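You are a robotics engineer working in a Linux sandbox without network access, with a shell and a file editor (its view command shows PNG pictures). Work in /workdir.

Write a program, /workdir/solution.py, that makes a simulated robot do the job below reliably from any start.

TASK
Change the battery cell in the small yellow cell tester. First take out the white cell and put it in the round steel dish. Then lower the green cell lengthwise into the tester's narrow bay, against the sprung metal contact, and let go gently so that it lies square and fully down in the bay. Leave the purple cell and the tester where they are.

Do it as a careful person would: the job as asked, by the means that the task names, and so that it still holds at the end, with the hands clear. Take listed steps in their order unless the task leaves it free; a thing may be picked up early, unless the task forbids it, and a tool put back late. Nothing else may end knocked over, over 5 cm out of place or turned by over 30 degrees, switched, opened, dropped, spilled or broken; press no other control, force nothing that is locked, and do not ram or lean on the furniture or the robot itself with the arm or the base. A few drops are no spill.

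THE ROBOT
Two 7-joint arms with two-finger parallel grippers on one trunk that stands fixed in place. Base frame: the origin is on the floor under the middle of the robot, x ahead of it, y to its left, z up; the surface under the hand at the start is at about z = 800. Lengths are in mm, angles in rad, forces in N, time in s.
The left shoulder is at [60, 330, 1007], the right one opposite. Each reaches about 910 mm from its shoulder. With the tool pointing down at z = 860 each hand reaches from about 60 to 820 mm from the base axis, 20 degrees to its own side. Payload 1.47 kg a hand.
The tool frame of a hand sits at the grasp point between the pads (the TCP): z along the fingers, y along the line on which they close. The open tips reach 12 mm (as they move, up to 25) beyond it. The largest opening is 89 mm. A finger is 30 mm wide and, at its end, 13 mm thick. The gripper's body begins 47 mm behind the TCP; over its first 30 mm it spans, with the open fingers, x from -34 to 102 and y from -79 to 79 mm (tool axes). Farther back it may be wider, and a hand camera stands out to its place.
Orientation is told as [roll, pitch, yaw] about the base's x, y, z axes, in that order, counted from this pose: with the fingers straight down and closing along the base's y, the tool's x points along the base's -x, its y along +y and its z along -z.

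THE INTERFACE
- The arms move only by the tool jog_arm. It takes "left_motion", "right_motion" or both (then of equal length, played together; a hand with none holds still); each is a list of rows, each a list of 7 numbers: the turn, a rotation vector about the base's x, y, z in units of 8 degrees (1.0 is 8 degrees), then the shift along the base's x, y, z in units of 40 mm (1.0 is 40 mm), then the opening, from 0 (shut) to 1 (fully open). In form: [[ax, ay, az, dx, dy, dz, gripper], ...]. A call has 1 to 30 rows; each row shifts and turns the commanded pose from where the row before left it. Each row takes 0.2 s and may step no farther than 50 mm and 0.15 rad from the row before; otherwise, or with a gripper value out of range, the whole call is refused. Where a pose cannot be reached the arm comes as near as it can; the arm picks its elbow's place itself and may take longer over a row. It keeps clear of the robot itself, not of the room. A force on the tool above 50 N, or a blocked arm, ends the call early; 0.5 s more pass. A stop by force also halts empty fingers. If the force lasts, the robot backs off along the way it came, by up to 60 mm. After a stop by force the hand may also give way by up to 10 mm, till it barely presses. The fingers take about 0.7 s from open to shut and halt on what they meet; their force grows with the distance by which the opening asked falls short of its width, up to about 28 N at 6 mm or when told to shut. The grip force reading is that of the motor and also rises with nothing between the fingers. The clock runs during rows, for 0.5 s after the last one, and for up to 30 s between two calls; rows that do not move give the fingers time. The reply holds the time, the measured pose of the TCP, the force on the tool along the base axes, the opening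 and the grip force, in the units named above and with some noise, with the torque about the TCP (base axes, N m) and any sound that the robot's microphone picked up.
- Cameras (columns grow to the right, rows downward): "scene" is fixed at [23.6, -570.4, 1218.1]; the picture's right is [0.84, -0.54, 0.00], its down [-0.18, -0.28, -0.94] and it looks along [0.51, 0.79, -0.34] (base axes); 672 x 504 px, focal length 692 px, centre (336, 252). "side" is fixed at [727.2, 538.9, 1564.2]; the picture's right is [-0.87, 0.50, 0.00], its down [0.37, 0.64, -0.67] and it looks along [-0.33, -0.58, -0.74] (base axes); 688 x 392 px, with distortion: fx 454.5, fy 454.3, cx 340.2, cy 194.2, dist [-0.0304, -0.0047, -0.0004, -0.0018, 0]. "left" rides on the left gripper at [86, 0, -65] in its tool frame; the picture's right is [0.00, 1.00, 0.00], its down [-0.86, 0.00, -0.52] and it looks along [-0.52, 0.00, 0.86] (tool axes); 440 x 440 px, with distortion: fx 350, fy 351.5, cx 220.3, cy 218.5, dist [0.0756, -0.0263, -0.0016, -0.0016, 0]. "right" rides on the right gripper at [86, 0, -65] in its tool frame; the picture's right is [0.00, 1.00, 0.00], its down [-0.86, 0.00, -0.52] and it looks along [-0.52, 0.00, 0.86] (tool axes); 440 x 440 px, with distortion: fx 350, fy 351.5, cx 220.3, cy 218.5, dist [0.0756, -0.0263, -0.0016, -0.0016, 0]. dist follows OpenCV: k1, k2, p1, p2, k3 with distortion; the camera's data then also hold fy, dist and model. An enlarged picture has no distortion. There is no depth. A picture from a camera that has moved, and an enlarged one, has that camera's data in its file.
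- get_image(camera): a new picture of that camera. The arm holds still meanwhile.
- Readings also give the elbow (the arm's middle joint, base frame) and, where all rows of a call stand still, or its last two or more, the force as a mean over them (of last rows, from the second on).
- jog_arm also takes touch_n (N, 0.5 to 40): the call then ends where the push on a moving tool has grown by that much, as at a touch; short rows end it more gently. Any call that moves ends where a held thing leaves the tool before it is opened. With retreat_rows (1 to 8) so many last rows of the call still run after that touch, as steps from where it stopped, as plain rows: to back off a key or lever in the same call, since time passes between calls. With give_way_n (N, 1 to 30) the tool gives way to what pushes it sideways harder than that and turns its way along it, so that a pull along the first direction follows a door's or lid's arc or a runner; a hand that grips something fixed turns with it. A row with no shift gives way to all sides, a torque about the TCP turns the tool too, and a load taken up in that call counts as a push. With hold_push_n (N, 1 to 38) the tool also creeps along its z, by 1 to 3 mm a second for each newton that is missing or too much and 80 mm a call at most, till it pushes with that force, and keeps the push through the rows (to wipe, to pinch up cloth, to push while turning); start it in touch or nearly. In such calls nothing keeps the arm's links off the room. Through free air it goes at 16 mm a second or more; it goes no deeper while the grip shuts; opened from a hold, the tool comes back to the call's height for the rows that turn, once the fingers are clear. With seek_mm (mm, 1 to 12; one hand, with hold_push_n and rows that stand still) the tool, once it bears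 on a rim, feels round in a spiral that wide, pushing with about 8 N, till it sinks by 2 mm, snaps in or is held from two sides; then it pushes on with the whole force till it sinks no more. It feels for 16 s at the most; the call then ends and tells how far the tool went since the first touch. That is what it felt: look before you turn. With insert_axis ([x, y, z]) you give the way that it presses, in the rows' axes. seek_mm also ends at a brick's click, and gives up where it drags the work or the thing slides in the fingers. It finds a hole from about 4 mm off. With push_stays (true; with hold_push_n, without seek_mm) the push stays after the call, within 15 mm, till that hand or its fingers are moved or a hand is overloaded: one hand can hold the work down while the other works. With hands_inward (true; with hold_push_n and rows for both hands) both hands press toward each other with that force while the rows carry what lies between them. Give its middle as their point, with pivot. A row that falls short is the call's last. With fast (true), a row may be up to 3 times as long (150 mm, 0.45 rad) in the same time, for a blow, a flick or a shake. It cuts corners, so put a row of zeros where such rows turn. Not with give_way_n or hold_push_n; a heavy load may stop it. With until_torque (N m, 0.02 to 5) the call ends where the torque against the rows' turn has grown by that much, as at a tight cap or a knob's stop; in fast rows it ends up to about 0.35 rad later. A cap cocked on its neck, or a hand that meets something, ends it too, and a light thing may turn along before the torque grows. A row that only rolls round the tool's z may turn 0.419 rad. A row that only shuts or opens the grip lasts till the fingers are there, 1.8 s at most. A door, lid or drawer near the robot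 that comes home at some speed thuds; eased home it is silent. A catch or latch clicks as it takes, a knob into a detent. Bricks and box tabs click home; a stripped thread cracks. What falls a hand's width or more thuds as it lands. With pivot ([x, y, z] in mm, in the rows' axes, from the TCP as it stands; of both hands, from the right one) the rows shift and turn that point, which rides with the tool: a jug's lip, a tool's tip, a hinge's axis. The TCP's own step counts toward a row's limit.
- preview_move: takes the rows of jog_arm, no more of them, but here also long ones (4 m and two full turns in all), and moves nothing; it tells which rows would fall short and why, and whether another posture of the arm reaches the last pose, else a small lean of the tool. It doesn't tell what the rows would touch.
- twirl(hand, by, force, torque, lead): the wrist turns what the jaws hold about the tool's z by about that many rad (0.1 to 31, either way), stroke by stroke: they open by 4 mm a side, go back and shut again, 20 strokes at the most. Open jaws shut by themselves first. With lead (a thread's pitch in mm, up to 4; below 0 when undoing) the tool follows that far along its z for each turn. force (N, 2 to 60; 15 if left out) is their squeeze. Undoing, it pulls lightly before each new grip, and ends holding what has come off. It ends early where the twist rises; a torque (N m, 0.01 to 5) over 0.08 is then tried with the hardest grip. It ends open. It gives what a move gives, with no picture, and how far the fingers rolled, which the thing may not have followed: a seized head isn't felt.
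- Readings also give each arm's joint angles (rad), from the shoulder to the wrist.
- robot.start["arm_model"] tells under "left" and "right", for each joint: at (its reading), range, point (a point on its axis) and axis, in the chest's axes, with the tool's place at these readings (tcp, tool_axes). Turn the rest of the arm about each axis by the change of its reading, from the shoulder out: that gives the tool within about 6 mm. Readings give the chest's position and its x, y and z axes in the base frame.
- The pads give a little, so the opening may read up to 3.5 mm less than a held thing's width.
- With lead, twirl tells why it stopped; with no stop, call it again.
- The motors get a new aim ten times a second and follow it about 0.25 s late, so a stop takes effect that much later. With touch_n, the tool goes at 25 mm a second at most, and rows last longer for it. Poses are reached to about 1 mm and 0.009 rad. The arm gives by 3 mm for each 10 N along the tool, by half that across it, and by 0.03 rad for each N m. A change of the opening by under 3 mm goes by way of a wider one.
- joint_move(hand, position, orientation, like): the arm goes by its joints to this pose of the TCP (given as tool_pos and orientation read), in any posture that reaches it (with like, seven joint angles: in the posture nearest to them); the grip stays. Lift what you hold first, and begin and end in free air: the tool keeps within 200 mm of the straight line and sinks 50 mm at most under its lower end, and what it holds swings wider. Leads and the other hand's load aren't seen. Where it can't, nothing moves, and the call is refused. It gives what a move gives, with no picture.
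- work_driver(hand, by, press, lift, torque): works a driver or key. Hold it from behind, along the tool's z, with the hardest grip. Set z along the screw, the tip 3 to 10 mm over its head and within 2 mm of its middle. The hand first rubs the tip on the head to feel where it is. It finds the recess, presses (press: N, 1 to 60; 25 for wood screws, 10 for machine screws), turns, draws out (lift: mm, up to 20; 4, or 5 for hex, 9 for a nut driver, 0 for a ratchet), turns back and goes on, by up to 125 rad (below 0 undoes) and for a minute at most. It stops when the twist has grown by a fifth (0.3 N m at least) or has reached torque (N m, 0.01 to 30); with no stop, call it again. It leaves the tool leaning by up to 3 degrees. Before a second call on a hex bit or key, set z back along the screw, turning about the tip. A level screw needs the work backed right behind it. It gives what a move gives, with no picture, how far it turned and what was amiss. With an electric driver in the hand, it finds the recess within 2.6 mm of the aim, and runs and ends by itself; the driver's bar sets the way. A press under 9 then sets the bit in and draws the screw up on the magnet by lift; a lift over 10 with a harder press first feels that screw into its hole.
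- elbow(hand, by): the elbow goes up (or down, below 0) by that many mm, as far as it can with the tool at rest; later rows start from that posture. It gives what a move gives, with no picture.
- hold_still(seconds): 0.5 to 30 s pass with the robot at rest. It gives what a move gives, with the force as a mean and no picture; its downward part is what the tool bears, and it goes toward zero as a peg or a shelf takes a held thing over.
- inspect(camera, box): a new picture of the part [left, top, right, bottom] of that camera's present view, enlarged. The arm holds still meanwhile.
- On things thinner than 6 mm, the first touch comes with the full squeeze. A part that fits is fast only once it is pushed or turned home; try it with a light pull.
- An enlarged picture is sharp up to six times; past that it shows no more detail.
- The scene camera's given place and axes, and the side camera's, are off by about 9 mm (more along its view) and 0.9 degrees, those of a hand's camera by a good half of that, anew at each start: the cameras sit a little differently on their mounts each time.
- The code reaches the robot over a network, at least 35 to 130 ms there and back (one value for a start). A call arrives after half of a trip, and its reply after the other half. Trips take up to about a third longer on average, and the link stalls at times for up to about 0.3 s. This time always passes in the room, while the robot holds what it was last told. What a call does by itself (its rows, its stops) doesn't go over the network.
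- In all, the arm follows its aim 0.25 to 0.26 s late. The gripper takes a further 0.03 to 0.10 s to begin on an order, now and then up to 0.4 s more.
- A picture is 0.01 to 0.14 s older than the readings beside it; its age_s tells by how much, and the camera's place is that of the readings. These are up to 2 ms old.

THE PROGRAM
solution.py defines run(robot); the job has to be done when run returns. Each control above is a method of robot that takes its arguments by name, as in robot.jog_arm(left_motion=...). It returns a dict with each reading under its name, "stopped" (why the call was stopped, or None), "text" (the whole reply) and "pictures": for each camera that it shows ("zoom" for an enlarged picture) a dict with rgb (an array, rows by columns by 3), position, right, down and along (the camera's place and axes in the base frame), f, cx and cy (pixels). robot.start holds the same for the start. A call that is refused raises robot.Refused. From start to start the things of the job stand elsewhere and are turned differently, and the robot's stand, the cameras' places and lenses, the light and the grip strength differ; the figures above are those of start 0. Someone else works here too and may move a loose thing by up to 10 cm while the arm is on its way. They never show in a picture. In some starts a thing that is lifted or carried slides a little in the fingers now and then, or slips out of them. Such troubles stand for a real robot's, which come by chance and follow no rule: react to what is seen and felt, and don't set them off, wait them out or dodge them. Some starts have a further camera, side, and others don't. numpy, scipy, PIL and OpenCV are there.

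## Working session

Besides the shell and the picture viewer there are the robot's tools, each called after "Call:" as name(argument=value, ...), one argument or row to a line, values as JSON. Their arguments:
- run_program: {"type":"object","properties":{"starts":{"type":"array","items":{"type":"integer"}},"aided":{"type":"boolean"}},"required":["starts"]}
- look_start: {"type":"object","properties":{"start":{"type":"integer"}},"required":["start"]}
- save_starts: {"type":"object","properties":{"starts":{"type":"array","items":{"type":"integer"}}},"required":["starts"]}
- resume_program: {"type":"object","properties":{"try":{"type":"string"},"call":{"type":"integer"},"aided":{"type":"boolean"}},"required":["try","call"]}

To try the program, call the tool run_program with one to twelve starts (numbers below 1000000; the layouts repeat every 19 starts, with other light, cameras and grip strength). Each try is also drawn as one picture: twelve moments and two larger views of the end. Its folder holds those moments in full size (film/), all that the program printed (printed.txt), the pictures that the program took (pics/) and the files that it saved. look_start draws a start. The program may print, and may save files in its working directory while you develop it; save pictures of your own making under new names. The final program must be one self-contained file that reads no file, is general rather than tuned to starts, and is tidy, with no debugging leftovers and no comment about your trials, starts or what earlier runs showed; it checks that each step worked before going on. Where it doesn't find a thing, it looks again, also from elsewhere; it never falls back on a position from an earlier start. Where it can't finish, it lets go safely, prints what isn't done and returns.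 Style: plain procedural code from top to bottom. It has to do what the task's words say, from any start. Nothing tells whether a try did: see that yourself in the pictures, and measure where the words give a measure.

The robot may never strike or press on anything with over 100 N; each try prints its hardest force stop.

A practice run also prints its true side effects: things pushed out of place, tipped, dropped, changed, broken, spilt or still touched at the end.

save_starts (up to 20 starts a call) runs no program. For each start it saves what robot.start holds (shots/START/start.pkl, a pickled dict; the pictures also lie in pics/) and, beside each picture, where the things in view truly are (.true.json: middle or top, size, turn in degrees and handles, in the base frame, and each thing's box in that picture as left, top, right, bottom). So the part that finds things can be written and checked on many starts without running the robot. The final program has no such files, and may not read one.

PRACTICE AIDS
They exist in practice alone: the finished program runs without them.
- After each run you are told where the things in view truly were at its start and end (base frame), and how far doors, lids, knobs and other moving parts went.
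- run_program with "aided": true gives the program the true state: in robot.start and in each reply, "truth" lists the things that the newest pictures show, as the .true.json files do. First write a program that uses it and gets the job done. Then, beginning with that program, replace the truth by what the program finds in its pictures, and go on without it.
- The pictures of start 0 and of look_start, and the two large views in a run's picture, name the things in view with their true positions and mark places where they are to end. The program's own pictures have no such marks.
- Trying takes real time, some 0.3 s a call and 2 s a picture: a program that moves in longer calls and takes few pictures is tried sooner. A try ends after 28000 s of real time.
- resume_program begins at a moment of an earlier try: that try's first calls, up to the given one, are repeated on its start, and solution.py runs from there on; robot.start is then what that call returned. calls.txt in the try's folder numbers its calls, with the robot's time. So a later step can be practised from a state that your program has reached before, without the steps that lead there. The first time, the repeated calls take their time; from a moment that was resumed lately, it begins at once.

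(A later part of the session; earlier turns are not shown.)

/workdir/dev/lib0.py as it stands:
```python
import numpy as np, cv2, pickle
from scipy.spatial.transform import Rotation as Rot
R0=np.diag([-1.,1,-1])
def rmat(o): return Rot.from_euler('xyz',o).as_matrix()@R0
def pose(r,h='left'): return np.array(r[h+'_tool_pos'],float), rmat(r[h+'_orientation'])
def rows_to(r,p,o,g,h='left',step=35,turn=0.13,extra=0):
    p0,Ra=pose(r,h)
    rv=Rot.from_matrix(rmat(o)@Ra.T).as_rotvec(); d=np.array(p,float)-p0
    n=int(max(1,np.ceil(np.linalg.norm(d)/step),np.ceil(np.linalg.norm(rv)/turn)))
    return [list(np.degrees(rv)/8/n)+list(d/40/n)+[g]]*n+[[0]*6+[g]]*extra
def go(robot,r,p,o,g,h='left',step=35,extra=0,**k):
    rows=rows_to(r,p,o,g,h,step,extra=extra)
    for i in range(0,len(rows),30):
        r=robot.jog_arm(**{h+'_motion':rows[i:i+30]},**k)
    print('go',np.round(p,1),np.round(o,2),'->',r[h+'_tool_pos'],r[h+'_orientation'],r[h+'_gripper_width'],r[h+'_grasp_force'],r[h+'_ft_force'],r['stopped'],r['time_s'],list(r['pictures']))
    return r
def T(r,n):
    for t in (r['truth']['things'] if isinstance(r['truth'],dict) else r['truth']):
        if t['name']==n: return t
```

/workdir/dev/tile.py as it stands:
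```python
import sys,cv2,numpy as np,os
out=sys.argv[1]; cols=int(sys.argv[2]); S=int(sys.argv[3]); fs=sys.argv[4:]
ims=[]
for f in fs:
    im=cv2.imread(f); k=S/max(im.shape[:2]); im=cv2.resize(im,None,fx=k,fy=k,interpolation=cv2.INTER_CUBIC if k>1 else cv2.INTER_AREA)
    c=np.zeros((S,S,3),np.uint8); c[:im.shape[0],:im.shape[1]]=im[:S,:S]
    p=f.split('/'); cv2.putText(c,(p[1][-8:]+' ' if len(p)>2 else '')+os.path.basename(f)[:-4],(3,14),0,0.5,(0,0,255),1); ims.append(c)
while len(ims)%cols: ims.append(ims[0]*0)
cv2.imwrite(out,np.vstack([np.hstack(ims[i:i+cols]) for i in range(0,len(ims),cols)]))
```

View /workdir/pics/t.png

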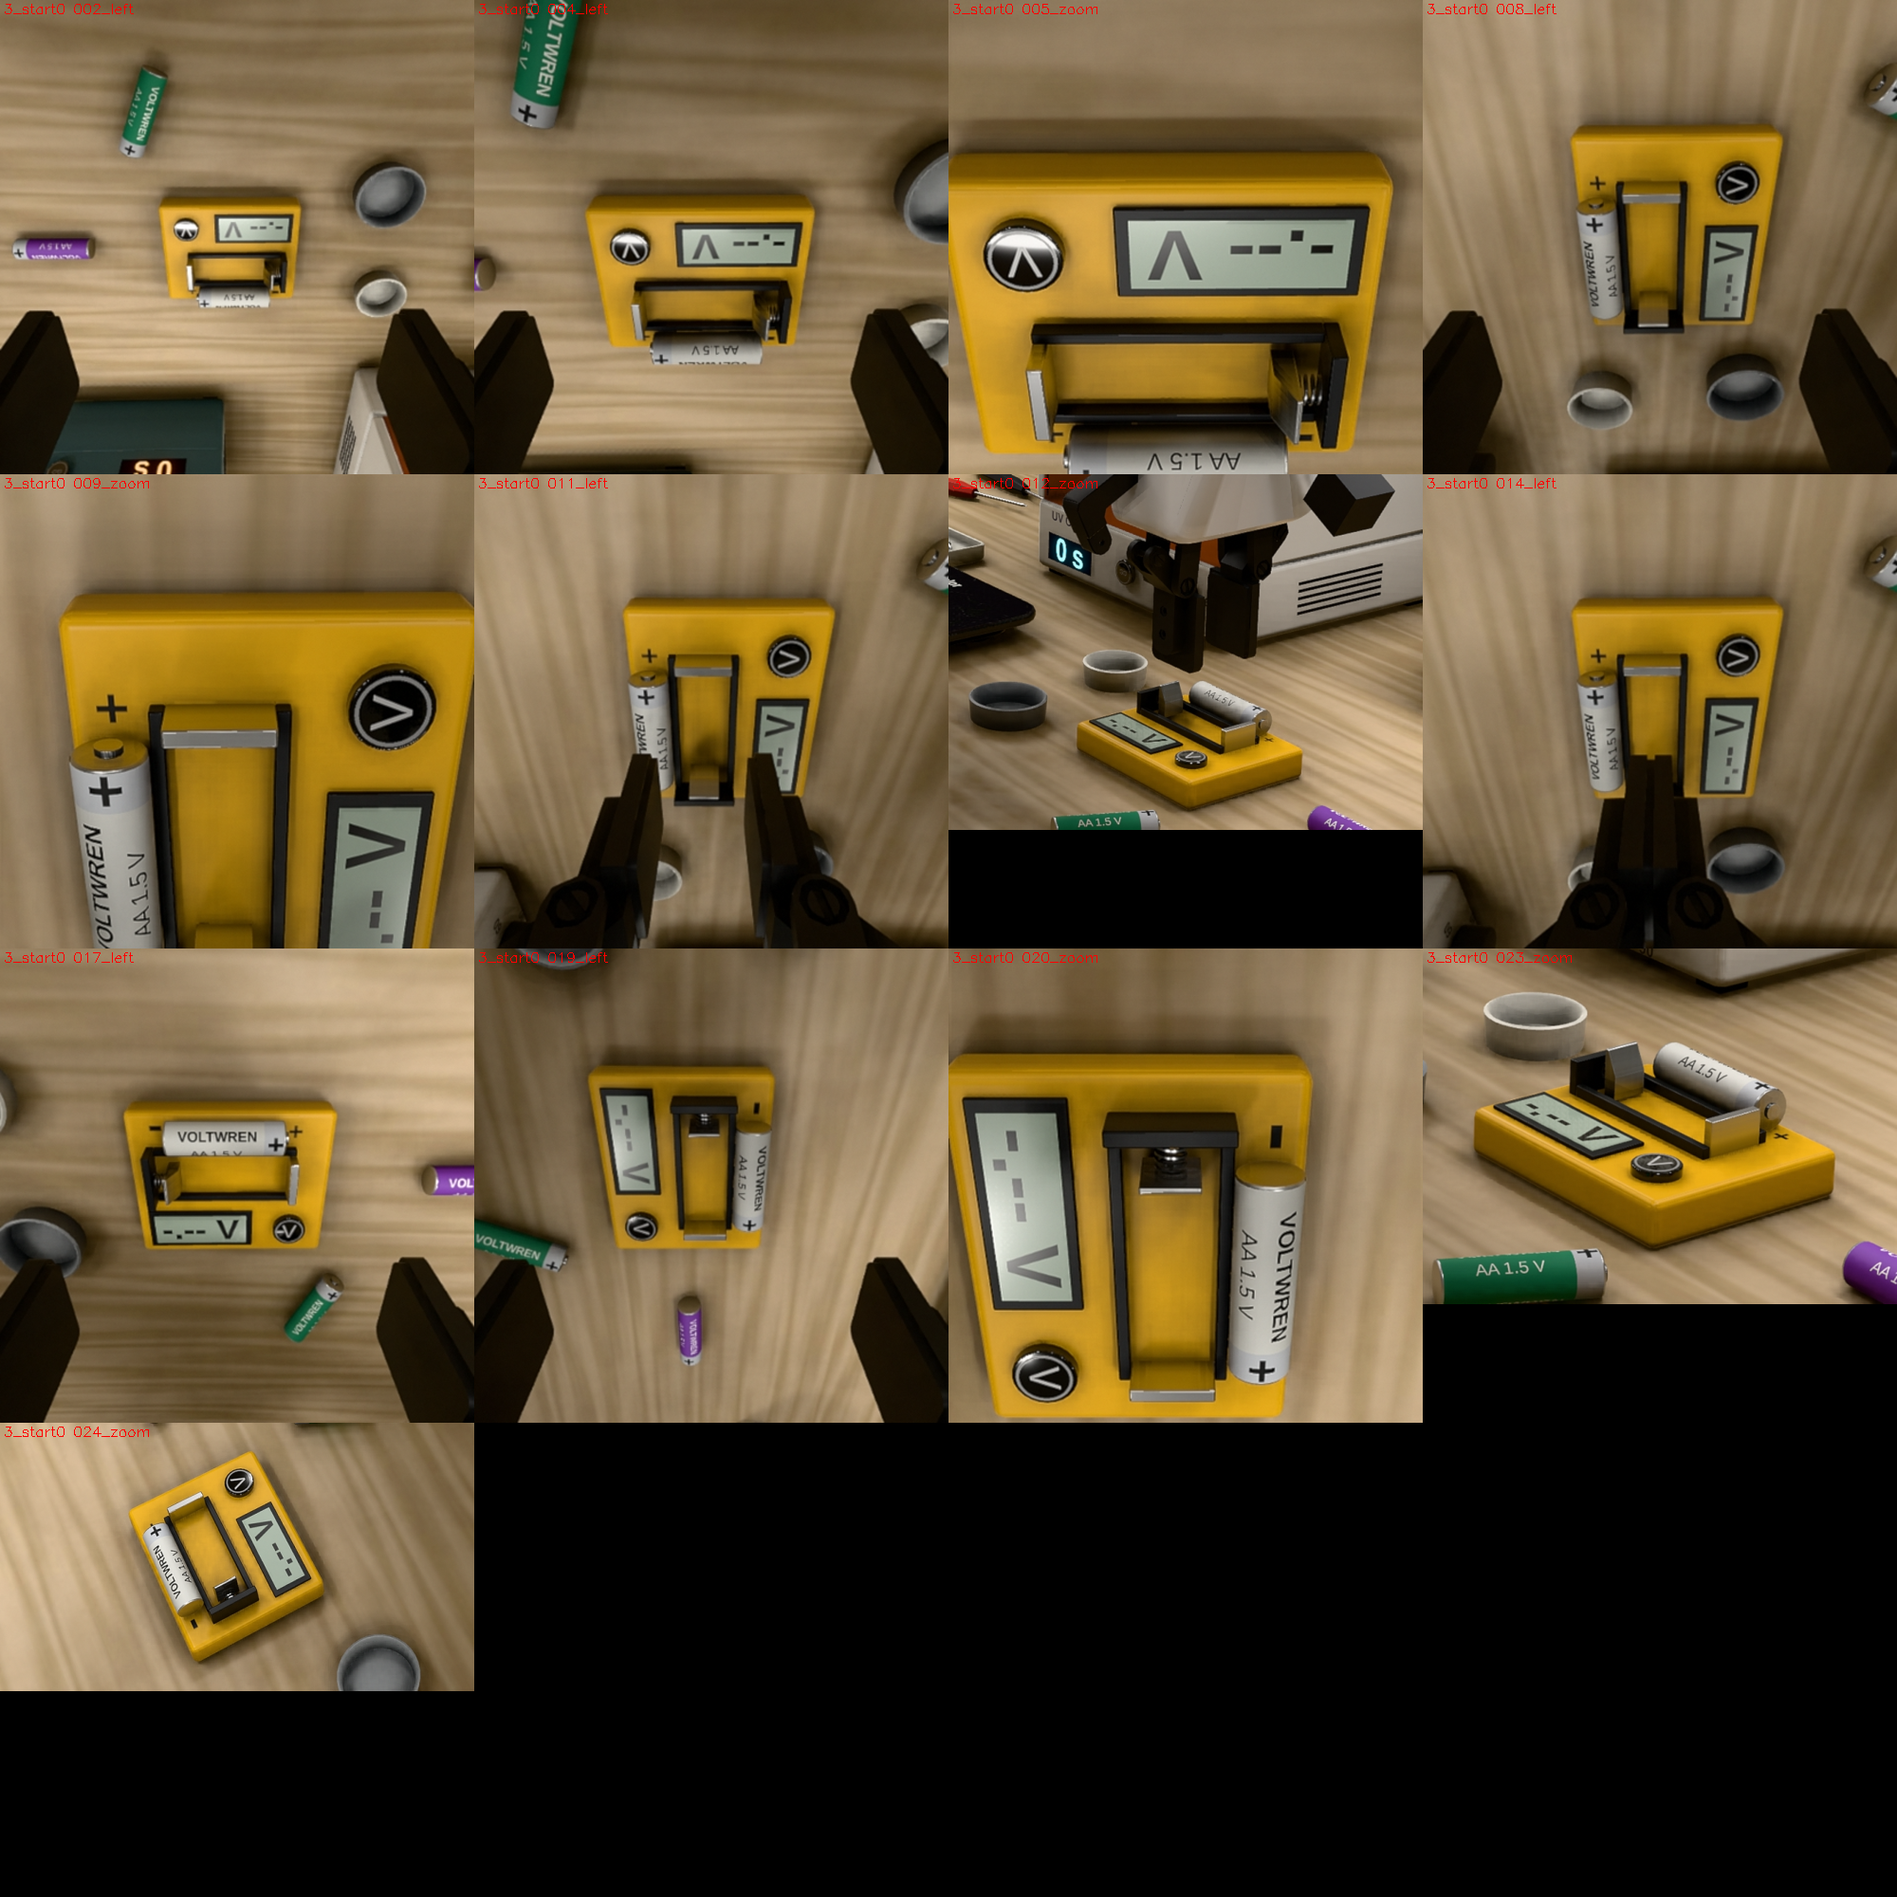

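```bash
cd /workdir; cat >> dev/lib0.py <<'E'
def project(c,P):
    d=np.atleast_2d(P)-c['position']; x=d@c['right']/(d@c['along']); y=d@c['down']/(d@c['along'])
    if 'dist' in c:
        k1,k2,p1,p2,k3=c['dist']; r2=x*x+y*y; s=1+k1*r2+k2*r2*r2+k3*r2**3
        x,y=x*s+2*p1*x*y+p2*(r2+2*x*x), y*s+p1*(r2+2*y*y)+2*p2*x*y
    return np.stack([c['f']*x+c['cx'],c.get('fy',c['f'])*y+c['cy']],1)
E
cat dev/lib0.py > solution.py; cat >> solution.py <<'E'
def run(robot):
    r=robot.start
    c=np.array([660,170,818.])
    log=[]
    def shot(r):
        q=robot.get_image(camera='left')['pictures']['left']
        u=project(q,c+np.array([[a,b,0] for a in(-42,42) for b in (-50,50)]))
        m=(u.min(0)+u.max(0))/2; h=(u.max(0)-u.min(0)).max()/2
        z=robot.inspect(camera='left',box=[int(max(0,m[0]-h)),int(max(0,m[1]-h)),int(min(440,m[0]+h)),int(min(440,m[1]+h))])['pictures']['zoom']
        log.append((dict((k,v) for k,v in r.items() if k!='pictures'),q,z))
    for yaw,tilt,dist in [(10,0,170),(10,20,170),(50,0,170),(90,0,170),(90,25,170),(90,-20,190),(135,0,170),(180,20,170),(225,10,170),(270,0,170),(270,25,170),(90,0,260)]:
        R=Rot.from_euler('z',yaw,degrees=True)*Rot.from_euler('y',tilt,degrees=True)
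        Rt=R.as_matrix()@R0
        cam=c-Rt@np.array([-0.52,0,0.86])*dist
        p=cam-Rt@np.array([86,0,-65])
        p[2]=max(p[2],885)
        if yaw==90 and dist==260: r=go(robot,r,[640,170,950],[0,0,np.pi],1)
        r=go(robot,r,p,R.as_euler('xyz'),1,extra=2)
        shot(r)
    pickle.dump(log,open('views.pkl','wb'))
    r=go(robot,r,[520,220,880],[0,0,np.pi/2],1)
    for i in range(3):
        r=robot.jog_arm(left_motion=[[0]*6+[1]]); print('still',r['left_tool_pos'],r['left_orientation'])
    for d in [0.3]*5+[-0.3]*5:
        r=robot.jog_arm(left_motion=[[0,0,0,d/40,0,0,1]]); print('dx',d,r['left_tool_pos'],r['left_orientation'])
    for d in [0.3]*5+[-0.3]*5:
        r=robot.jog_arm(left_motion=[[0,0,0,0,d/40,0,1]]); print('dy',d,r['left_tool_pos'],r['left_orientation'])
    for g in [1,0.5,0.3,0.16,0.03]:
        r=go(robot,r,[520,220,835],[0,0,np.pi/2],g,extra=4)
        r=robot.jog_arm(left_motion=[[0,0,0,0,0,-1/40,g]]*30,touch_n=2)
        print('touch',g,r['left_tool_pos'],r['left_ft_force'],r['stopped'],r['left_gripper_width'],r['time_s'])
        r=robot.hold_still(seconds=0.5)
        print('  held',r['left_tool_pos'],r['left_ft_force'])
    print(r['text'])
    r=go(robot,r,[520,220,900],[0,0,np.pi/2],1)
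E
```

```text
(no output)
```

Call:
run_program(
  starts=[0],
  aided=true,
)

```text
start 0: the program ran to its end; ended at 85 s after 77 calls; force stops 0; side effects: none; picture: runs/004_start0/film.png
truly, at the start (base frame, mm): white battery cell middle [689.0, 171.0, 823.0], turned -90.0 degrees; dish top [360.0, -51.0, 814.0], turned 128.0 degrees; green battery cell middle [570.0, 121.0, 807.0], turned -24.0 degrees; tester bay top [669.0, 171.0, 816.0], turned -90.0 degrees; kitchen scale tare button middle [514.0, 385.0, 819.0], slid to -0.0 (shut 0.0, open 2.0); steel parts dish middle [360.0, -51.0, 821.0], turned 128.0 degrees; grey resin ball cup middle [620.0, 270.0, 806.0], turned -90.0 degrees; kitchen scale middle [600.0, 440.0, 809.0], turned -90.0 degrees; sprung contact middle [669.0, 195.0, 824.0], slid to -0.0 (shut 0.0, open 5.0); cell tester key middle [638.0, 142.0, 818.0], slid to -0.0 (shut 0.0, open 2.0); cell tester middle [660.0, 170.0, 814.0], turned -90.0 degrees; white resin ball cup middle [700.0, 280.0, 806.0], turned -90.0 degrees; lab beaker middle [710.0, -95.0, 847.0], turned -90.0 degrees; purple battery cell middle [659.0, 50.0, 807.0], turned -90.0 degrees; curing time dial middle [772.0, 315.0, 826.0], turned to 0.0 degrees (shut 0.0, open 180.0)
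truly, at the end (base frame, mm): white battery cell middle [689.0, 171.0, 823.0], turned -90.0 degrees; dish top [360.0, -51.0, 814.0], turned 128.0 degrees; green battery cell middle [570.0, 121.0, 807.0], turned -24.0 degrees; tester bay top [669.0, 171.0, 816.0], turned -90.0 degrees; grey resin ball cup middle [620.0, 270.0, 806.0], turned -90.0 degrees; cell tester key middle [638.0, 142.0, 818.0], slid to -0.0 (shut 0.0, open 2.0); sprung contact middle [669.0, 195.0, 824.0], slid to -0.0 (shut 0.0, open 5.0); cell tester middle [660.0, 170.0, 814.0], turned -90.0 degrees; kitchen scale tare button middle [514.0, 385.0, 819.0], slid to -0.0 (shut 0.0, open 2.0); white resin ball cup middle [700.0, 280.0, 806.0], turned -90.0 degrees; purple battery cell middle [659.0, 50.0, 807.0], turned -90.0 degrees; kitchen scale middle [600.0, 440.0, 809.0], turned -90.0 degrees; curing time dial middle [772.0, 315.0, 826.0], turned to 0.0 degrees (shut 0.0, open 180.0); curing box start key middle [778.0, 370.0, 825.0], slid to -0.0 (shut 0.0, open 2.0); steel parts dish middle [360.0, -51.0, 821.0], turned 128.0 degrees; ultrasonic bath start key middle [818.0, 40.0, 867.0], slid to -0.0 (shut 0.0, open 2.0)
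truly, parts that move: kitchen scale tare button slides from 0 (shut) to 2 (open) mm: -0 at the start, -0 to -0 on the way, -0 at the end; sprung contact slides from 0 (shut) to 5 (open) mm: -0 at the start, -0 to -0 on the way, -0 at the end; cell tester key slides from 0 (shut) to 2 (open) mm: -0 at the start, -0 to -0 on the way, -0 at the end; curing time dial turns from 0 (shut) to 180 (open) degrees: 0 at the start, 0 to 0 on the way, 0 at the end; ultrasonic bath start key slides from 0 (shut) to 2 (open) mm: -0 at the start, -0 to -0 on the way, -0 at the end; curing box start key slides from 0 (shut) to 2 (open) mm: -0 at the start, -0 to -0 on the way, -0 at the end; ultrasonic bath lid turns from 0 (shut) to 105 (open) degrees: 105 at the start, 105 to 105 on the way, 105 at the end
 [520.2, 219.6, 812.4] [-0.6, -1.0, 0.2]
go [520 220 835] [0.   0.   1.57] -> [520.4, 221.5, 833.9] [-0.002, 0.005, 1.574] 44.3 0.1 [-1.1, -0.9, 0.1] None 62.7 []
touch 0.5 [520.0, 221.3, 823.8] [-0.1, -0.4, 0.8] stopped in row 14 (left hand): the force on the tool changed by as much as was asked; the commanded pose now lies on the row's line, as far along as the tool got 44.3 66.0
  held [520.0, 221.3, 823.8] [-0.3, 0.5, 0.4]
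go [520 220 835] [0.   0.   1.57] -> [520.5, 219.6, 834.5] [0.003, 0.002, 1.566] 26.4 0.0 [-0.8, 0.0, 0.4] None 68.6 []
touch 0.3 [520.4, 219.3, 825.3] [-0.1, 0.5, 0.1] stopped in row 12 (left hand): the force on the tool changed by as much as was asked; the commanded pose now lies on the row's line, as far along as the tool got 26.4 71.6
  held [520.4, 219.3, 825.3] [-0.2, 0.1, -0.3]
go [520 220 835] [0.   0.   1.57] -> [519.9, 219.9, 834.5] [0.003, 0.002, 1.575] 14.3 0.1 [0.5, -0.1, 0.7] None 74.2 []
touch 0.16 [520.4, 220.5, 825.4] [-0.6, 0.7, 0.1] stopped in row 11 (left hand): the force on the tool changed by as much as was asked; the commanded pose now lies on the row's line, as far along as the tool got 14.3 77.0
  held [519.9, 219.7, 825.2] [0.2, -0.2, -0.6]
go [520 220 835] [0.   0.   1.57] -> [519.8, 220.6, 835.1] [0.0, -0.005, 1.575] 2.7 0.0 [0.3, 0.2, -0.2] None 79.7 []
touch 0.03 [520.1, 220.5, 824.8] [-0.3, 0.0, -0.4] stopped in row 12 (left hand): the force on the tool changed by as much as was asked; the commanded pose now lies on the row's line, as far along as the tool got 2.7 82.8
  held [520.1, 220.5, 824.8] [-0.8, -0.5, -0.1]
time_s: 83.8
left_tool_pos: [520.1, 220.5, 824.8]
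left_orientation: [0.0, -0.005, 1.575]
left_ft_force: [-0.8, -0.5, -0.1]
left_mean force: [-0.08, -0.17, 0.24]
left_moment: [0.04, 0.02, 0.03]
left_gripper_width: 2.7
left_grasp_force: 0.1
left_joint angles: [0.724, 0.251, -0.497, 2.21, 0.173, 0.719, -1.457]
left_elbow: [165.1, 274.1, 1280.0]
right_tool_pos: [384.8, -73.8, 1132.5]
right_orientation: [0.0, 0.0, 0.0]
right_ft_force: [-0.2, 0.0, -0.5]
right_mean force: [-0.07, 0.07, -0.15]
right_moment: [-0.04, 0.01, 0.01]
right_gripper_width: 89.0
right_grasp_force: 0.1
right_joint angles: [0.644, -0.195, 0.021, 1.775, 0.003, 1.562, -2.477]
right_elbow: [59.0, -330.5, 1303.0]
chest position: [-0.0, -0.1, 1007.0]
chest axes: [[1.0, 0.0, 0.0], [0.0, 1.0, 0.0], [0.0, 0.0, 1.0]]
go [520 220 900] [0.   0.   1.57] -> [521.4, 219.7, 898.5] [-0.005, 0.004, 1.566] 88.3 0.0 [0.3, -0.1, 0.4] None 85.0 []
```

```bash
cd /workdir; cut -c1-200 runs/004_start0/printed.txt | head -48; ls runs/004_start0; python3 dev/tile.py pics/t.png 4 490 $(ls runs/004_start0/pics/*zoom.png)
```

```text
go [657.6 169.6 899.2] [0.   0.   0.17] -> [657.3, 169.4, 899.1] [-0.003, -0.002, 0.173] 88.8 0.2 [-0.3, -0.8, 0.5] None 3.0 []
go [685.1 174.4 895.1] [0.   0.35 0.17] -> [679.5, 174.3, 896.3] [0.005, 0.292, 0.171] 88.8 0.0 [0.5, 0.3, 0.4] None 4.6 []
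go [658.5 168.2 899.2] [0.   0.   0.87] -> [658.1, 168.5, 898.5] [-0.002, -0.002, 0.874] 88.8 0.1 [0.4, 0.7, -0.2] None 6.9 []
go [660.  167.6 899.2] [0.   0.   1.57] -> [661.2, 166.9, 899.2] [-0.002, 0.0, 1.574] 88.8 0.0 [0.6, 0.0, 0.5] None 9.2 []
go [660.  202.1 892.6] [-0.    0.44  1.57] -> [659.9, 202.5, 893.7] [0.0, 0.44, 1.567] 88.8 0.1 [-0.2, 0.2, -0.3] None 11.2 []
go [660.  124.3 906.1] [ 0.   -0.35  1.57] -> [659.1, 123.9, 905.8] [-0.005, -0.353, 1.574] 88.8 0.0 [0.6, 0.4, -0.7] None 13.7 []
go [661.7 168.3 899.2] [0.   0.   2.36] -> [662.9, 167.5, 898.8] [0.005, 0.0, 2.353] 88.8 0.1 [0.1, -0.3, 0.4] None 16.2 []
go [634.5 170.  895.1] [0.   0.35 3.14] -> [633.6, 170.3, 895.2] [-0.002, 0.351, 3.142] 88.8 0.1 [-0.3, -0.2, -0.3] None 18.8 []
go [651.7 161.7 898.4] [ 0.    0.17 -2.36] -> [651.3, 162.5, 899.8] [-0.002, 0.171, -2.36] 88.8 0.1 [-0.2, 0.9, -0.4] None 21.3 []
go [660.  172.4 899.2] [ 0.    0.   -1.57] -> [660.9, 171.7, 899.0] [0.0, 0.004, -1.569] 88.8 0.1 [0.1, -0.9, 0.6] None 23.8 []
go [660.  137.9 892.6] [ 0.    0.44 -1.57] -> [659.3, 137.7, 893.1] [0.003, 0.436, -1.567] 88.8 0.1 [0.4, 0.5, -0.3] None 26.1 []
go [640 170 950] [0.   0.   3.14] -> [639.8, 169.3, 949.5] [0.0, -0.005, 3.135] 88.8 0.2 [0.1, 0.4, -0.3] None 29.4 []
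go [660.  120.8 976.6] [0.   0.   1.57] -> [661.7, 122.5, 977.3] [0.002, 0.006, 1.576] 88.8 0.0 [0.0, -0.4, -0.5] None 33.0 []
go [520 220 880] [0.   0.   1.57] -> [519.6, 218.4, 880.0] [-0.005, 0.0, 1.573] 88.8 0.1 [-1.1, 0.2, -0.2] None 34.9 []
still [520.0, 218.5, 880.1] [-0.003, 0.0, 1.574]
still [520.0, 218.5, 880.1] [-0.003, 0.0, 1.574]
still [520.0, 218.5, 880.1] [-0.003, 0.0, 1.574]
dx 0.3 [520.3, 219.4, 879.0] [-0.003, 0.0, 1.574]
dx 0.3 [520.2, 219.3, 879.0] [-0.003, 0.0, 1.574]
dx 0.3 [520.2, 219.3, 879.0] [-0.003, 0.0, 1.574]
dx 0.3 [520.2, 219.3, 879.0] [-0.003, 0.0, 1.574]
dx 0.3 [520.2, 219.3, 879.0] [-0.003, 0.0, 1.574]
dx -0.3 [520.2, 219.3, 879.0] [-0.003, 0.0, 1.574]
dx -0.3 [520.2, 219.3, 879.0] [-0.003, 0.0, 1.574]
dx -0.3 [520.2, 219.3, 879.0] [-0.003, 0.0, 1.574]
dx -0.3 [520.0, 218.4, 879.1] [-0.003, -0.002, 1.574]
dx -0.3 [519.0, 219.2, 879.0] [-0.003, 0.0, 1.574]
dy 0.3 [519.0, 219.2, 879.0] [-0.003, 0.0, 1.574]
dy 0.3 [519.0, 219.2, 879.0] [-0.003, 0.0, 1.574]
dy 0.3 [519.6, 219.9, 879.5] [-0.003, 0.0, 1.574]
dy 0.3 [519.6, 219.8, 879.4] [-0.003, 0.0, 1.574]
dy 0.3 [518.7, 220.5, 879.3] [-0.003, 0.0, 1.574]
dy -0.3 [519.5, 219.7, 879.3] [-0.003, 0.0, 1.574]
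dy -0.3 [519.5, 219.7, 879.3] [-0.003, 0.0, 1.574]
dy -0.3 [519.5, 219.7, 879.3] [-0.003, 0.0, 1.574]
dy -0.3 [519.5, 219.7, 879.3] [-0.003, 0.0, 1.574]
dy -0.3 [518.8, 218.9, 879.4] [-0.003, -0.002, 1.574]
go [520 220 835] [0.   0.   1.57] -> [521.2, 220.9, 833.9] [0.002, -0.005, 1.566] 88.8 0.0 [-0.6, -0.2, -0.3] None 54.5 []
touch 1 [520.2, 219.5, 812.3] [-0.3, 0.5, 0.8] stopped in row 25 (left hand): the force on the tool changed by as much as was asked; the commanded pose now lies on the row's line, as far along as the 
  held [520.2, 219.6, 812.4] [-0.6, -1.0, 0.2]
go [520 220 835] [0.   0.   1.57] -> [520.4, 221.5, 833.9] [-0.002, 0.005, 1.574] 44.3 0.1 [-1.1, -0.9, 0.1] None 62.7 []
touch 0.5 [520.0, 221.3, 823.8] [-0.1, -0.4, 0.8] stopped in row 14 (left hand): the force on the tool changed by as much as was asked; the commanded pose now lies on the row's line, as far along as t
  held [520.0, 221.3, 823.8] [-0.3, 0.5, 0.4]
go [520 220 835] [0.   0.   1.57] -> [520.5, 219.6, 834.5] [0.003, 0.002, 1.566] 26.4 0.0 [-0.8, 0.0, 0.4] None 68.6 []
touch 0.3 [520.4, 219.3, 825.3] [-0.1, 0.5, 0.1] stopped in row 12 (left hand): the force on the tool changed by as much as was asked; the commanded pose now lies on the row's line, as far along as th
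  held [520.4, 219.3, 825.3] [-0.2, 0.1, -0.3]
go [520 220 835] [0.   0.   1.57] -> [519.9, 219.9, 834.5] [0.003, 0.002, 1.575] 14.3 0.1 [0.5, -0.1, 0.7] None 74.2 []
touch 0.16 [520.4, 220.5, 825.4] [-0.6, 0.7, 0.1] stopped in row 11 (left hand): the force on the tool changed by as much as was asked; the commanded pose now lies on the row's line, as far along as t
calls.txt
film
film.png
pics
printed.txt
solution.py
views.pkl
```

View /workdir/pics/t.png

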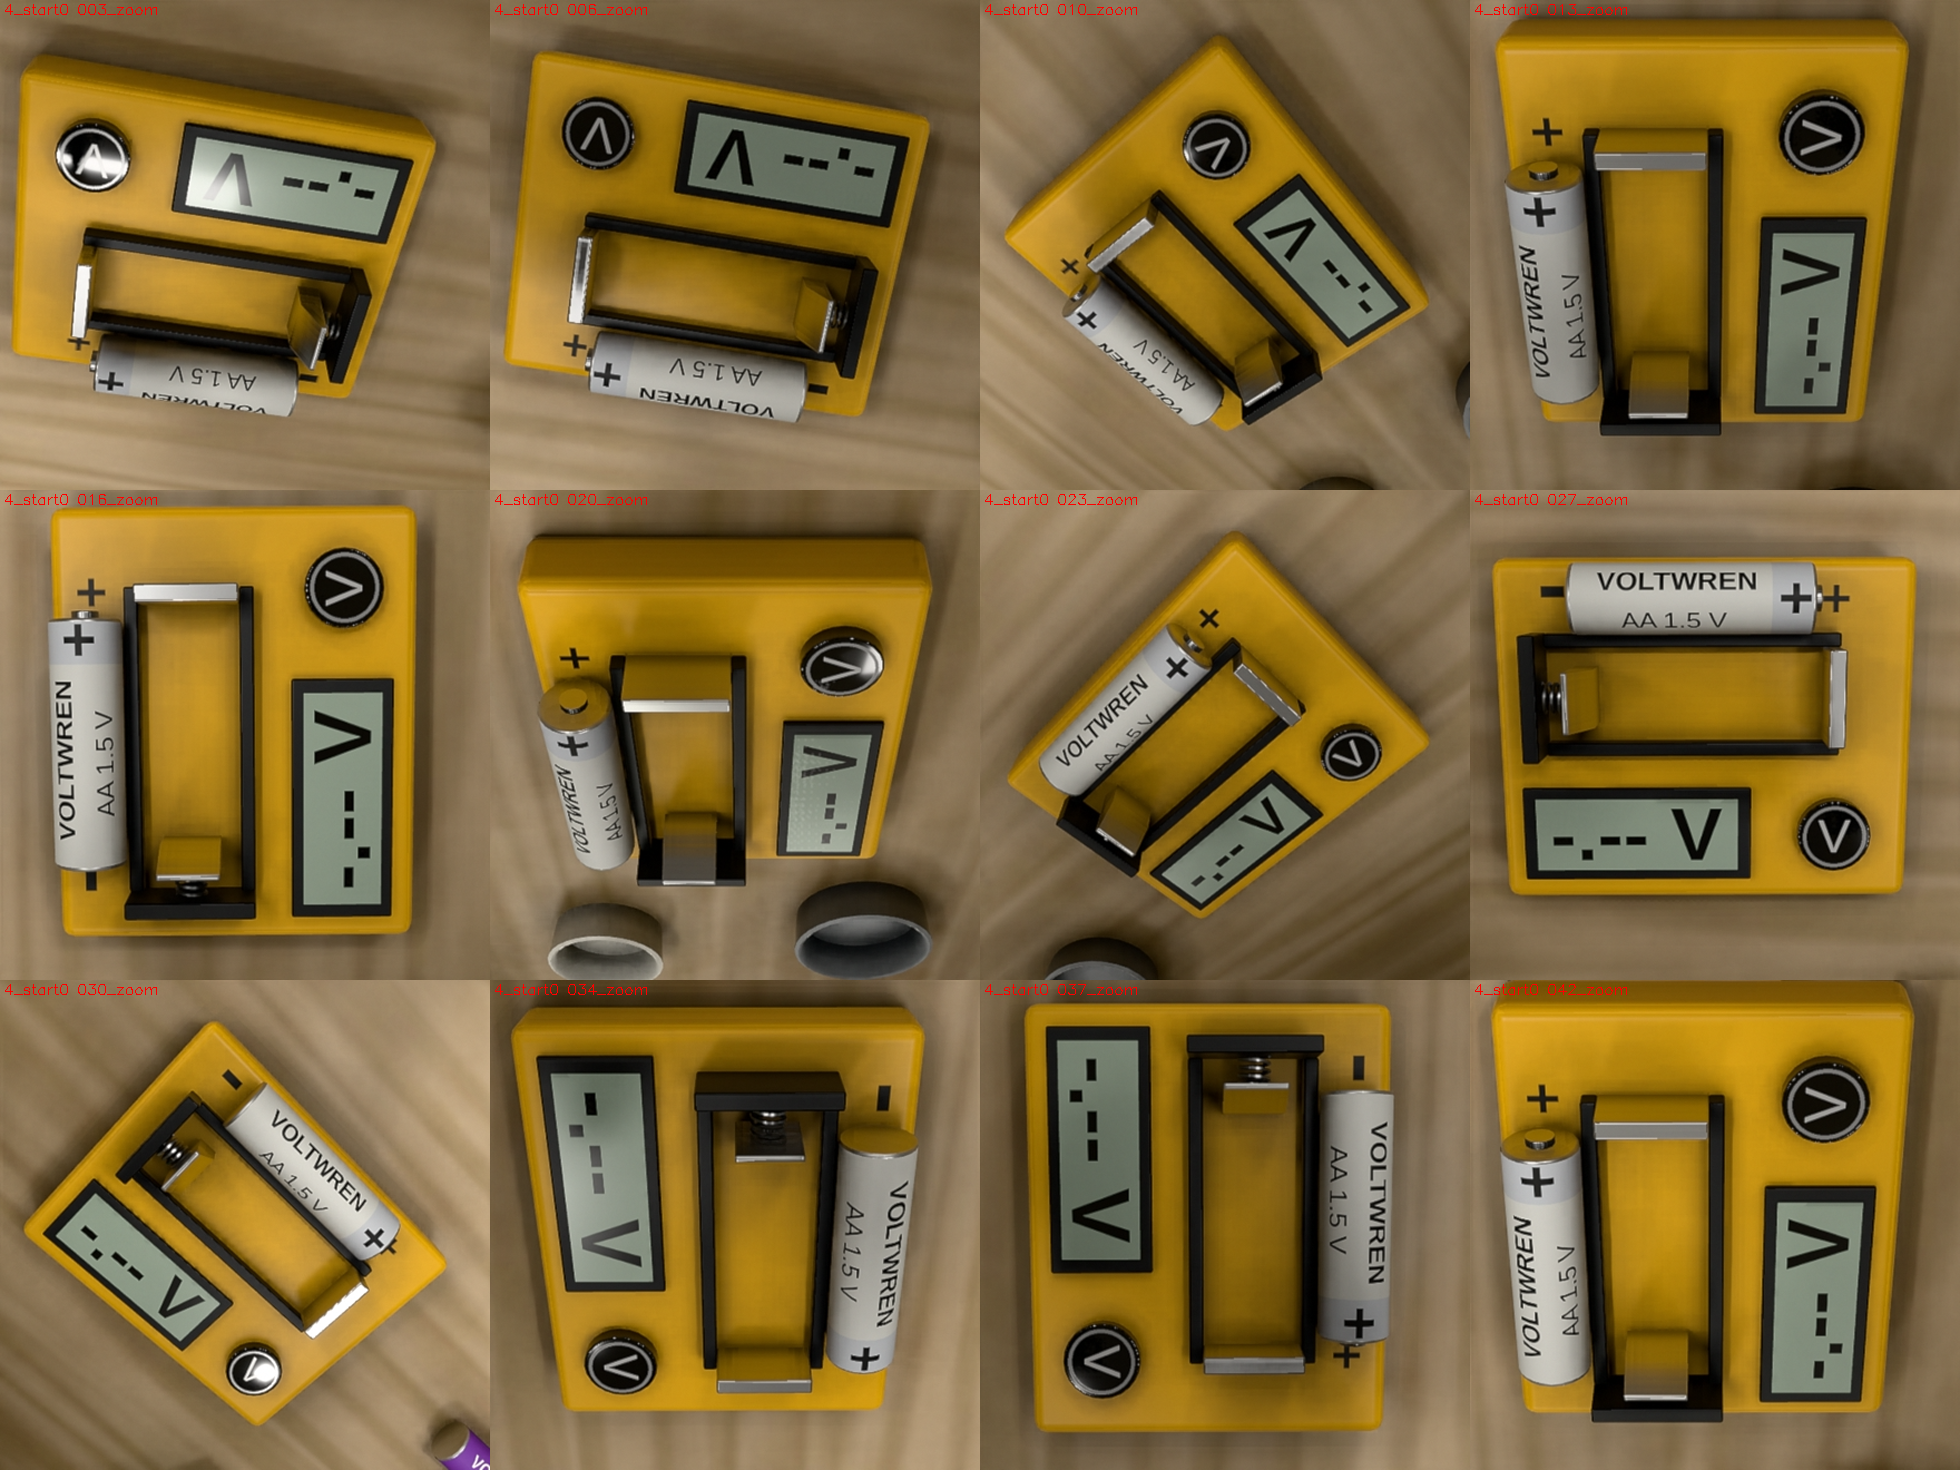

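```bash
cd /workdir; cat > dev/ba0.py <<'E'
import sys; sys.path.insert(0,'dev')
from lib0 import *
from scipy.optimize import least_squares
from scipy.ndimage import map_coordinates, gaussian_filter
log=pickle.load(open('runs/004_start0/views.pkl','rb'))
def corr(z,r,m):
    p,R=pose(r); Q=R@Rot.from_rotvec(m[3:]).as_matrix()@R.T
    c=dict(z); c['position']=z['position']+R@m[:3]
    for k in('right','down','along'): c[k]=Q@z[k]
    return c
def lcd(z):
    im=z['rgb'].astype(np.float32); V=im.max(2)
    m=((im[...,1]>im[...,0]-4)&(V>90)).astype(np.uint8)
    n,l,st,_=cv2.connectedComponentsWithStats(m)
    u=project(z,[[637.5,185,816.5]])[0]
    best=None
    for i in range(1,n):
        if st[i,4]<1500: continue
        ys,xs=np.nonzero(l==i); d=np.hypot(xs.mean()-u[0],ys.mean()-u[1])
        if best is None or d<best[0]: best=(d,np.stack([xs,ys],1))
    h=cv2.convexHull(best[1].astype(np.int32)); q=cv2.approxPolyDP(h,6,True)[:,0].astype(float)
    assert len(q)==4,len(q)
    G=gaussian_filter(im[...,1],0.7); cen=q.mean(0); L=[]
    for i in range(4):
        a,b=q[i],q[(i+1)%4]; t=(b-a)/np.linalg.norm(b-a); nn=np.array([-t[1],t[0]])
        if nn@(a-cen)<0: nn=-nn
        pts=[]; s=np.arange(-4,4.01,0.25)
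        for f in np.linspace(0.12,0.88,30):
            P=a+f*(b-a)+s[:,None]*nn; v=map_coordinates(G,P.T[::-1],order=3); g=-np.gradient(v); g=np.clip(g-0.3*g.max(),0,None)
            pts.append(a+f*(b-a)+(g@s)/g.sum()*nn)
        vx,vy,x0,y0=cv2.fitLine(np.array(pts,np.float32),cv2.DIST_HUBER,0,.01,.01).ravel(); L.append([-vy,vx,vy*x0-vx*y0])
    C=np.array([np.cross(L[i-1],L[i]) for i in range(4)]); C=C[:,:2]/C[:,2:]
    mod=project(z,np.array([637.5,185,816.5])+np.array([[-8,-21,0],[-8,21,0],[8,21,0],[8,-21,0]]))
    mod+=C.mean(0)-mod.mean(0)
    return C[[np.argmin(np.linalg.norm(C-m,axis=1)) for m in mod]]
obs=[lcd(z) for r,q,z in log]
def model(x): return x[6:9]+np.array([[-1,-1,0],[-1,1,0],[1,1,0],[1,-1,0]])*np.array([x[10]/2,x[11]/2,0])@Rot.from_euler('z',x[9]).as_matrix().T
def res(x): return np.concatenate([(project(corr(z,r,x[:6]),model(x))-o-x[12:14]).ravel() for (r,q,z),o in zip(log,obs)]+[x[12:14]*1e-3])
s=least_squares(res,np.r_[np.zeros(6),637.5,185,816.5,0,16,42,0,0],x_scale='jac')
np.set_printoptions(suppress=True,precision=3,linewidth=150)
if __name__=='__main__':
    print(s.x); print(s.fun[:-2].reshape(-1,8)); print(np.sqrt(np.diag(np.linalg.inv(s.jac.T@s.jac)))*s.fun.std())
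    for r,q,z in log:
        p,R=pose(r); print(R.T@(q['position']-p), R.T@q['along'], z['f'],z['cx'],z['cy'],z['rgb'].shape, np.abs(z['along']-q['along']).max())
E
python3 dev/ba0.py
```

```text
[ -1.121   2.24   -3.244  -0.003   0.002  -0.003 637.025 184.346 818.495   0.005  16.381  44.838   0.376   1.495]
[[ 0.03  -0.468 -0.218 -0.349 -0.18  -0.511  0.086 -0.61 ]
 [ 0.563 -0.004  0.465  0.118  0.409 -0.117  0.581 -0.125]
 [-0.077  0.012 -0.109  0.003  0.025 -0.091  0.053 -0.131]
 [-0.338  0.485 -0.35   0.722 -0.42   0.625 -0.427  0.318]
 [ 0.073 -0.191  0.105 -0.097  0.139 -0.33   0.116 -0.52 ]
 [-0.281  0.04  -0.084 -0.014 -0.344  0.238 -0.511 -0.274]
 [-0.875  0.306 -0.698  0.19  -0.52   0.253 -0.701  0.431]
 [ 0.731  0.164  0.648  0.565  0.802  0.565  0.629  0.481]
 [ 0.27  -0.57   0.671 -0.489  0.401 -0.289  0.169 -0.457]
 [-1.09   0.136 -1.204  0.231 -1.06   0.162 -1.109 -0.029]
 [ 0.829 -0.013  1.014  0.156  0.935  0.192  0.835 -0.118]
 [ 0.27  -0.615  0.232  0.361 -0.249  0.301 -0.234 -0.642]]
[0.697 0.24  1.068 0.002 0.001 0.004 0.182 0.139 0.093 0.004 0.119 0.319 0.657 0.6  ]
[ 87.219  -0.465 -65.773] [-0.518 -0.001  0.856] 660.6 195.2 243.4 (440, 440, 3) 0.00010000000000000286
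[ 87.652  -0.82  -65.652] [-0.519 -0.001  0.855] 671.8 211.7 227.9 (440, 440, 3) 0.0002999999999999947
[ 87.114  -0.118 -65.374] [-0.516  0.001  0.856] 585.2 229.8 255.9 (440, 440, 3) 9.999999999998899e-05
[ 86.898   0.747 -65.602] [-0.516 -0.     0.857] 759.8 215.9 244.0 (440, 440, 3) 9.999999999999994e-05
[ 87.035   0.706 -65.132] [-0.517 -0.     0.856] 755.4 225.6 224.9 (440, 440, 3) 0.00010000000000000286
[ 86.461   1.104 -65.858] [-0.516 -0.001  0.857] 798.4 229.3 247.6 (440, 440, 3) 9.999999999998899e-05
[ 86.27    1.183 -65.495] [-0.517 -0.     0.856] 580.8 221.6 253.2 (440, 440, 3) 0.0001000000000000445
[ 86.078   0.492 -65.817] [-0.516  0.001  0.857] 714.7 221.2 232.5 (440, 440, 3) 9.999999999999983e-05
[ 85.507  -0.339 -65.91 ] [-0.517  0.003  0.856] 585.0 220.1 253.5 (440, 440, 3) 9.999999999998899e-05
[ 85.864  -0.546 -65.457] [-0.518  0.001  0.855] 756.0 223.4 254.5 (440, 440, 3) 0.00019999999999999987
[ 86.232  -0.911 -65.735] [-0.517  0.002  0.856] 752.1 216.0 229.1 (440, 440, 3) 0.00020000000000000573
[ 86.792   0.981 -65.679] [-0.518 -0.001  0.856] 1234.6 219.1 244.1 (440, 440, 3) 0.00010000000000000026
```

```bash
cd /workdir; cat > dev/ba1.py <<'E'
from ba0 import *
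cams=[corr(z,r,s.x[:6]) for r,q,z in log]
for c in cams: c['cx']-=s.x[12]; c['cy']-=s.x[13]
def ortho(c,x0,x1,y0,y1,z,k):
    X,Y=np.meshgrid(np.arange(x0,x1,1/k),np.arange(y0,y1,1/k),indexing='ij')
    u=project(c,np.stack([X.ravel(),Y.ravel(),np.full(X.size,z)],1)).astype(np.float32)
    return cv2.remap(c['rgb'],u[:,0].reshape(X.shape),u[:,1].reshape(X.shape),cv2.INTER_CUBIC)
def sweep(name,x0,x1,y0,y1,views,zs):
    best=[]
    for z in zs:
        A=np.array([ortho(cams[i],x0,x1,y0,y1,z,8)[...,1].astype(float).ravel() for i in views])
        A-=A.mean(1,keepdims=True); A/=A.std(1,keepdims=True); best.append(A.var(0).mean())
    z=zs[int(np.argmin(best))]
    im=np.mean([ortho(cams[i],x0,x1,y0,y1,z,8) for i in views],0)
    print(name,z,min(best)); return im
if __name__=='__main__':
    zs=np.arange(812,824,0.1)
    im=sweep('plus',684,694,134,144,[1,3,4,5,6,11,2],zs)[...,0]; w=np.clip(np.median(im)-im-30,0,None); g=np.mgrid[:w.shape[0],:w.shape[1]]/8
    print(684+(g[0]*w).sum()/w.sum(),134+(g[1]*w).sum()/w.sum())
    im=sweep('key',631,645,135,149,[1,2,3,4,6,7,9,10,11],zs)
    cv2.imwrite('pics/k.png',im[...,::-1].astype(np.uint8))
    b=im[...,2]; g=np.mgrid[:b.shape[0],:b.shape[1]]/8; rr=np.hypot(g[0]-7,g[1]-7); m=(b>70)&(rr>4.8)
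    A=np.stack([g[0][m],g[1][m],np.ones(m.sum())],1); k=np.linalg.lstsq(A,g[0][m]**2+g[1][m]**2,rcond=None)[0]; print(631+k[0]/2,135+k[1]/2)
    sweep('lcd',631,644,165,205,[1,2,3,4,6,7,8,10,11],zs)
    import glob
    for i in range(19):
        d=pickle.load(open(f'shots/{i}/start.pkl','rb'))
        print(i,*[np.round(pose(d,h)[1].T@(d['pictures'][h]['position']-pose(d,h)[0]),1) for h in('left','right')],d['pictures']['left']['along'],d['pictures']['left']['f'],d['pictures']['left']['rgb'].shape,np.array(d['arm_model']['left']['tcp'])+[0,0,1007]-d['left_tool_pos'],d['pictures']['left'].get('model'))
E
python3 dev/ba1.py
```

```text
plus 817.3000000000012 0.06069295860695163
688.7482547876191 141.35205289934842
key 820.3000000000019 0.20131324335789
637.2568065592226 140.78742566824235
lcd 818.5000000000015 0.052579396653023656
0 [ 86.7  -0.6 -65.5] [ 86.7   0.5 -64.1] [ 0.518 -0.    -0.856] 350.0 (440, 440, 3) [ 0.2  0.  -0.1] radial
1 [ 85.7   0.1 -65.5] [ 85.6  -0.6 -63.1] [ 0.516  0.001 -0.857] 350.0 (440, 440, 3) [-0.2  0.1 -0.1] radial
2 [ 85.5  -0.1 -65.2] [ 86.5  -0.6 -64.3] [ 0.516  0.    -0.857] 350.0 (440, 440, 3) [-0.1  0.  -0.2] radial
3 [ 86.6   0.8 -65.7] [ 85.8   0.5 -64.2] [ 0.516 -0.001 -0.856] 350.0 (440, 440, 3) [ 0.1 -0.1  0. ] radial
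4 [ 85.3   0.3 -65.7] [ 85.9  -0.3 -64.1] [ 0.517 -0.001 -0.856] 350.0 (440, 440, 3) [0.1 0.1 0. ] radial
5 [ 87.   -0.1 -65.5] [ 86.4   0.5 -63.9] [ 0.518  0.002 -0.855] 350.0 (440, 440, 3) [0.1 0.1 0.1] radial
6 [ 87.3  -1.1 -66. ] [ 87.1   0.1 -63.8] [ 0.517 -0.002 -0.856] 350.0 (440, 440, 3) [-0.2  0.1  0. ] radial
7 [ 85.8   0.1 -65.6] [ 85.7  -0.3 -64.1] [ 0.52  -0.    -0.854] 350.0 (440, 440, 3) [-0.2 -0.1  0. ] radial
8 [ 87.7   0.  -65.7] [ 86.8   1.1 -63.8] [ 0.516  0.001 -0.856] 350.0 (440, 440, 3) [-0.1  0.3  0. ] radial
9 [ 86.5  -1.1 -65.9] [ 86.9  -0.3 -64. ] [ 0.516 -0.    -0.856] 350.0 (440, 440, 3) [-0.3  0.2  0.1] radial
10 [ 86.8   0.6 -65.4] [ 85.7   0.2 -64.2] [ 0.518 -0.    -0.856] 350.0 (440, 440, 3) [-0.1 -0.2 -0.1] radial
11 [ 87.5  -0.8 -66. ] [ 87.6   0.2 -63.2] [ 0.517 -0.001 -0.856] 350.0 (440, 440, 3) [-0.1  0.1 -0.1] radial
12 [ 87.2  -0.6 -65.4] [ 86.8   0.4 -63.9] [ 0.517  0.002 -0.856] 350.0 (440, 440, 3) [-0.1  0.  -0.1] radial
13 [ 85.1   0.3 -66. ] [ 85.8  -0.7 -63.8] [ 0.517 -0.001 -0.856] 350.0 (440, 440, 3) [0.1 0.  0. ] radial
14 [ 87.3   0.2 -65.3] [ 86.8   0.6 -63.9] [ 0.517 -0.001 -0.856] 350.0 (440, 440, 3) [ 0.   0.2 -0.2] radial
15 [ 85.6   1.2 -65.6] [ 85.6   0.  -63.9] [ 0.516 -0.001 -0.857] 350.0 (440, 440, 3) [0.1 0.3 0.1] radial
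16 [ 87.1   0.7 -65.4] [ 86.1   0.6 -64. ] [ 0.518 -0.002 -0.855] 350.0 (440, 440, 3) [ 0.   0.2 -0.1] radial
17 [ 86.9  -0.4 -65.4] [ 86.9   0.3 -64.3] [ 0.516 -0.    -0.857] 350.0 (440, 440, 3) [-0.1  0.2  0. ] radial
18 [ 86.    1.2 -66. ] [ 85.7   0.1 -64. ] [ 0.518  0.001 -0.856] 350.0 (440, 440, 3) [-0.1  0.   0. ] radial
```

```bash
cd /workdir; cat > dev/ba2.py <<'E'
from ba0 import *
import ba0
M0=np.array([[0,1,0],[-0.856,0,-0.517],[-0.517,0,0.856]]); u,_,v=np.linalg.svd(M0); M0=u@v
def camA(z,r,m):
    p,R=pose(r); Q=R@Rot.from_rotvec(m[3:]).as_matrix()
    c=dict(z); c['position']=p+R@(np.array([86,0,-65])+m[:3])
    c['right'],c['down'],c['along']=M0@Q.T
    return c
def camB(z,r,m):
    p,_=pose(r); u,_,v=np.linalg.svd(np.array([z['right'],z['down'],z['along']]).T@M0); R=u@v; Q=R@Rot.from_rotvec(m[3:]).as_matrix()
    c=dict(z); c['position']=p+R@(np.array([86,0,-65])+m[:3])
    c['right'],c['down'],c['along']=M0@Q.T
    return c
for cam in (corr,camA,camB):
    def res(x): return np.concatenate([(project(cam(z,r,x[:6]),model(x))-o-x[12:14]).ravel() for (r,q,z),o in zip(log,obs)]+[(x[12:14]+0.5)*1])
    s2=least_squares(res,np.r_[np.zeros(6),637.5,185,816.5,0,16,42,0,0],x_scale='jac')
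    print(cam.__name__,s2.x,s2.fun.std()); print('   ',np.sqrt(np.diag(np.linalg.inv(s2.jac.T@s2.jac)))*s2.fun.std())
if __name__=='__main__':
  for r,q,z in log:
    p,R=pose(r); u,_,v=np.linalg.svd(np.array([z['right'],z['down'],z['along']]).T@M0); Rc=u@v
    print(Rot.from_matrix(Rc@R.T).as_rotvec()*1e3, z['position']-p-Rc@np.array([86.5,0,-65]))
E
python3 dev/ba2.py
```

```text
corr [ -1.299   2.427  -3.644  -0.004   0.003  -0.001 637.025 184.406 818.469   0.003  16.404  44.883  -0.221   0.253] 0.48832068002638807
    [0.714 0.183 1.101 0.002 0.001 0.004 0.189 0.138 0.096 0.004 0.123 0.33  0.397 0.384]
camA [ -0.175   2.291  -3.199  -0.005  -0.003  -0.    637.611 185.185 817.825   0.001  16.423  44.956  -0.156  -0.082] 0.5204643052304779
    [0.779 0.196 1.188 0.002 0.001 0.004 0.208 0.147 0.103 0.005 0.133 0.357 0.423 0.409]
camB [ -0.992   2.156  -2.368  -0.008  -0.001   0.003 637.879 185.103 817.647  -0.001  16.329  44.684  -0.443   0.036] 0.38510731938580295
    [0.572 0.144 0.875 0.002 0.001 0.003 0.153 0.109 0.076 0.003 0.098 0.263 0.313 0.303]
[-1.451 -1.183  1.585] [-0.576 -0.638  0.853]
[-1.181 -1.987  1.286] [-0.605 -1.089  0.964]
[-0.956  0.171  2.08 ] [-0.554 -0.493  0.4  ]
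[-1.169 -1.534  1.565] [-0.783 -0.476  0.499]
[ 0.652 -0.281  1.477] [-0.756 -0.363  0.38 ]
[-1.615 -1.638  0.69 ] [-1.027 -0.212  0.646]
[ 0.411 -0.719  0.978] [-1.013 -0.702  0.482]
[-0.395 -1.158  0.125] [-0.572 -0.537  0.553]
[-1.099 -1.709  1.971] [-0.805 -0.749  0.696]
[-1.358 -0.78   0.621] [-0.441 -0.828  0.472]
[-0.229 -1.762  0.919] [-0.697 -0.578  0.563]
[ 0.677 -1.914  0.53 ] [-0.898 -0.149  0.74 ]
```

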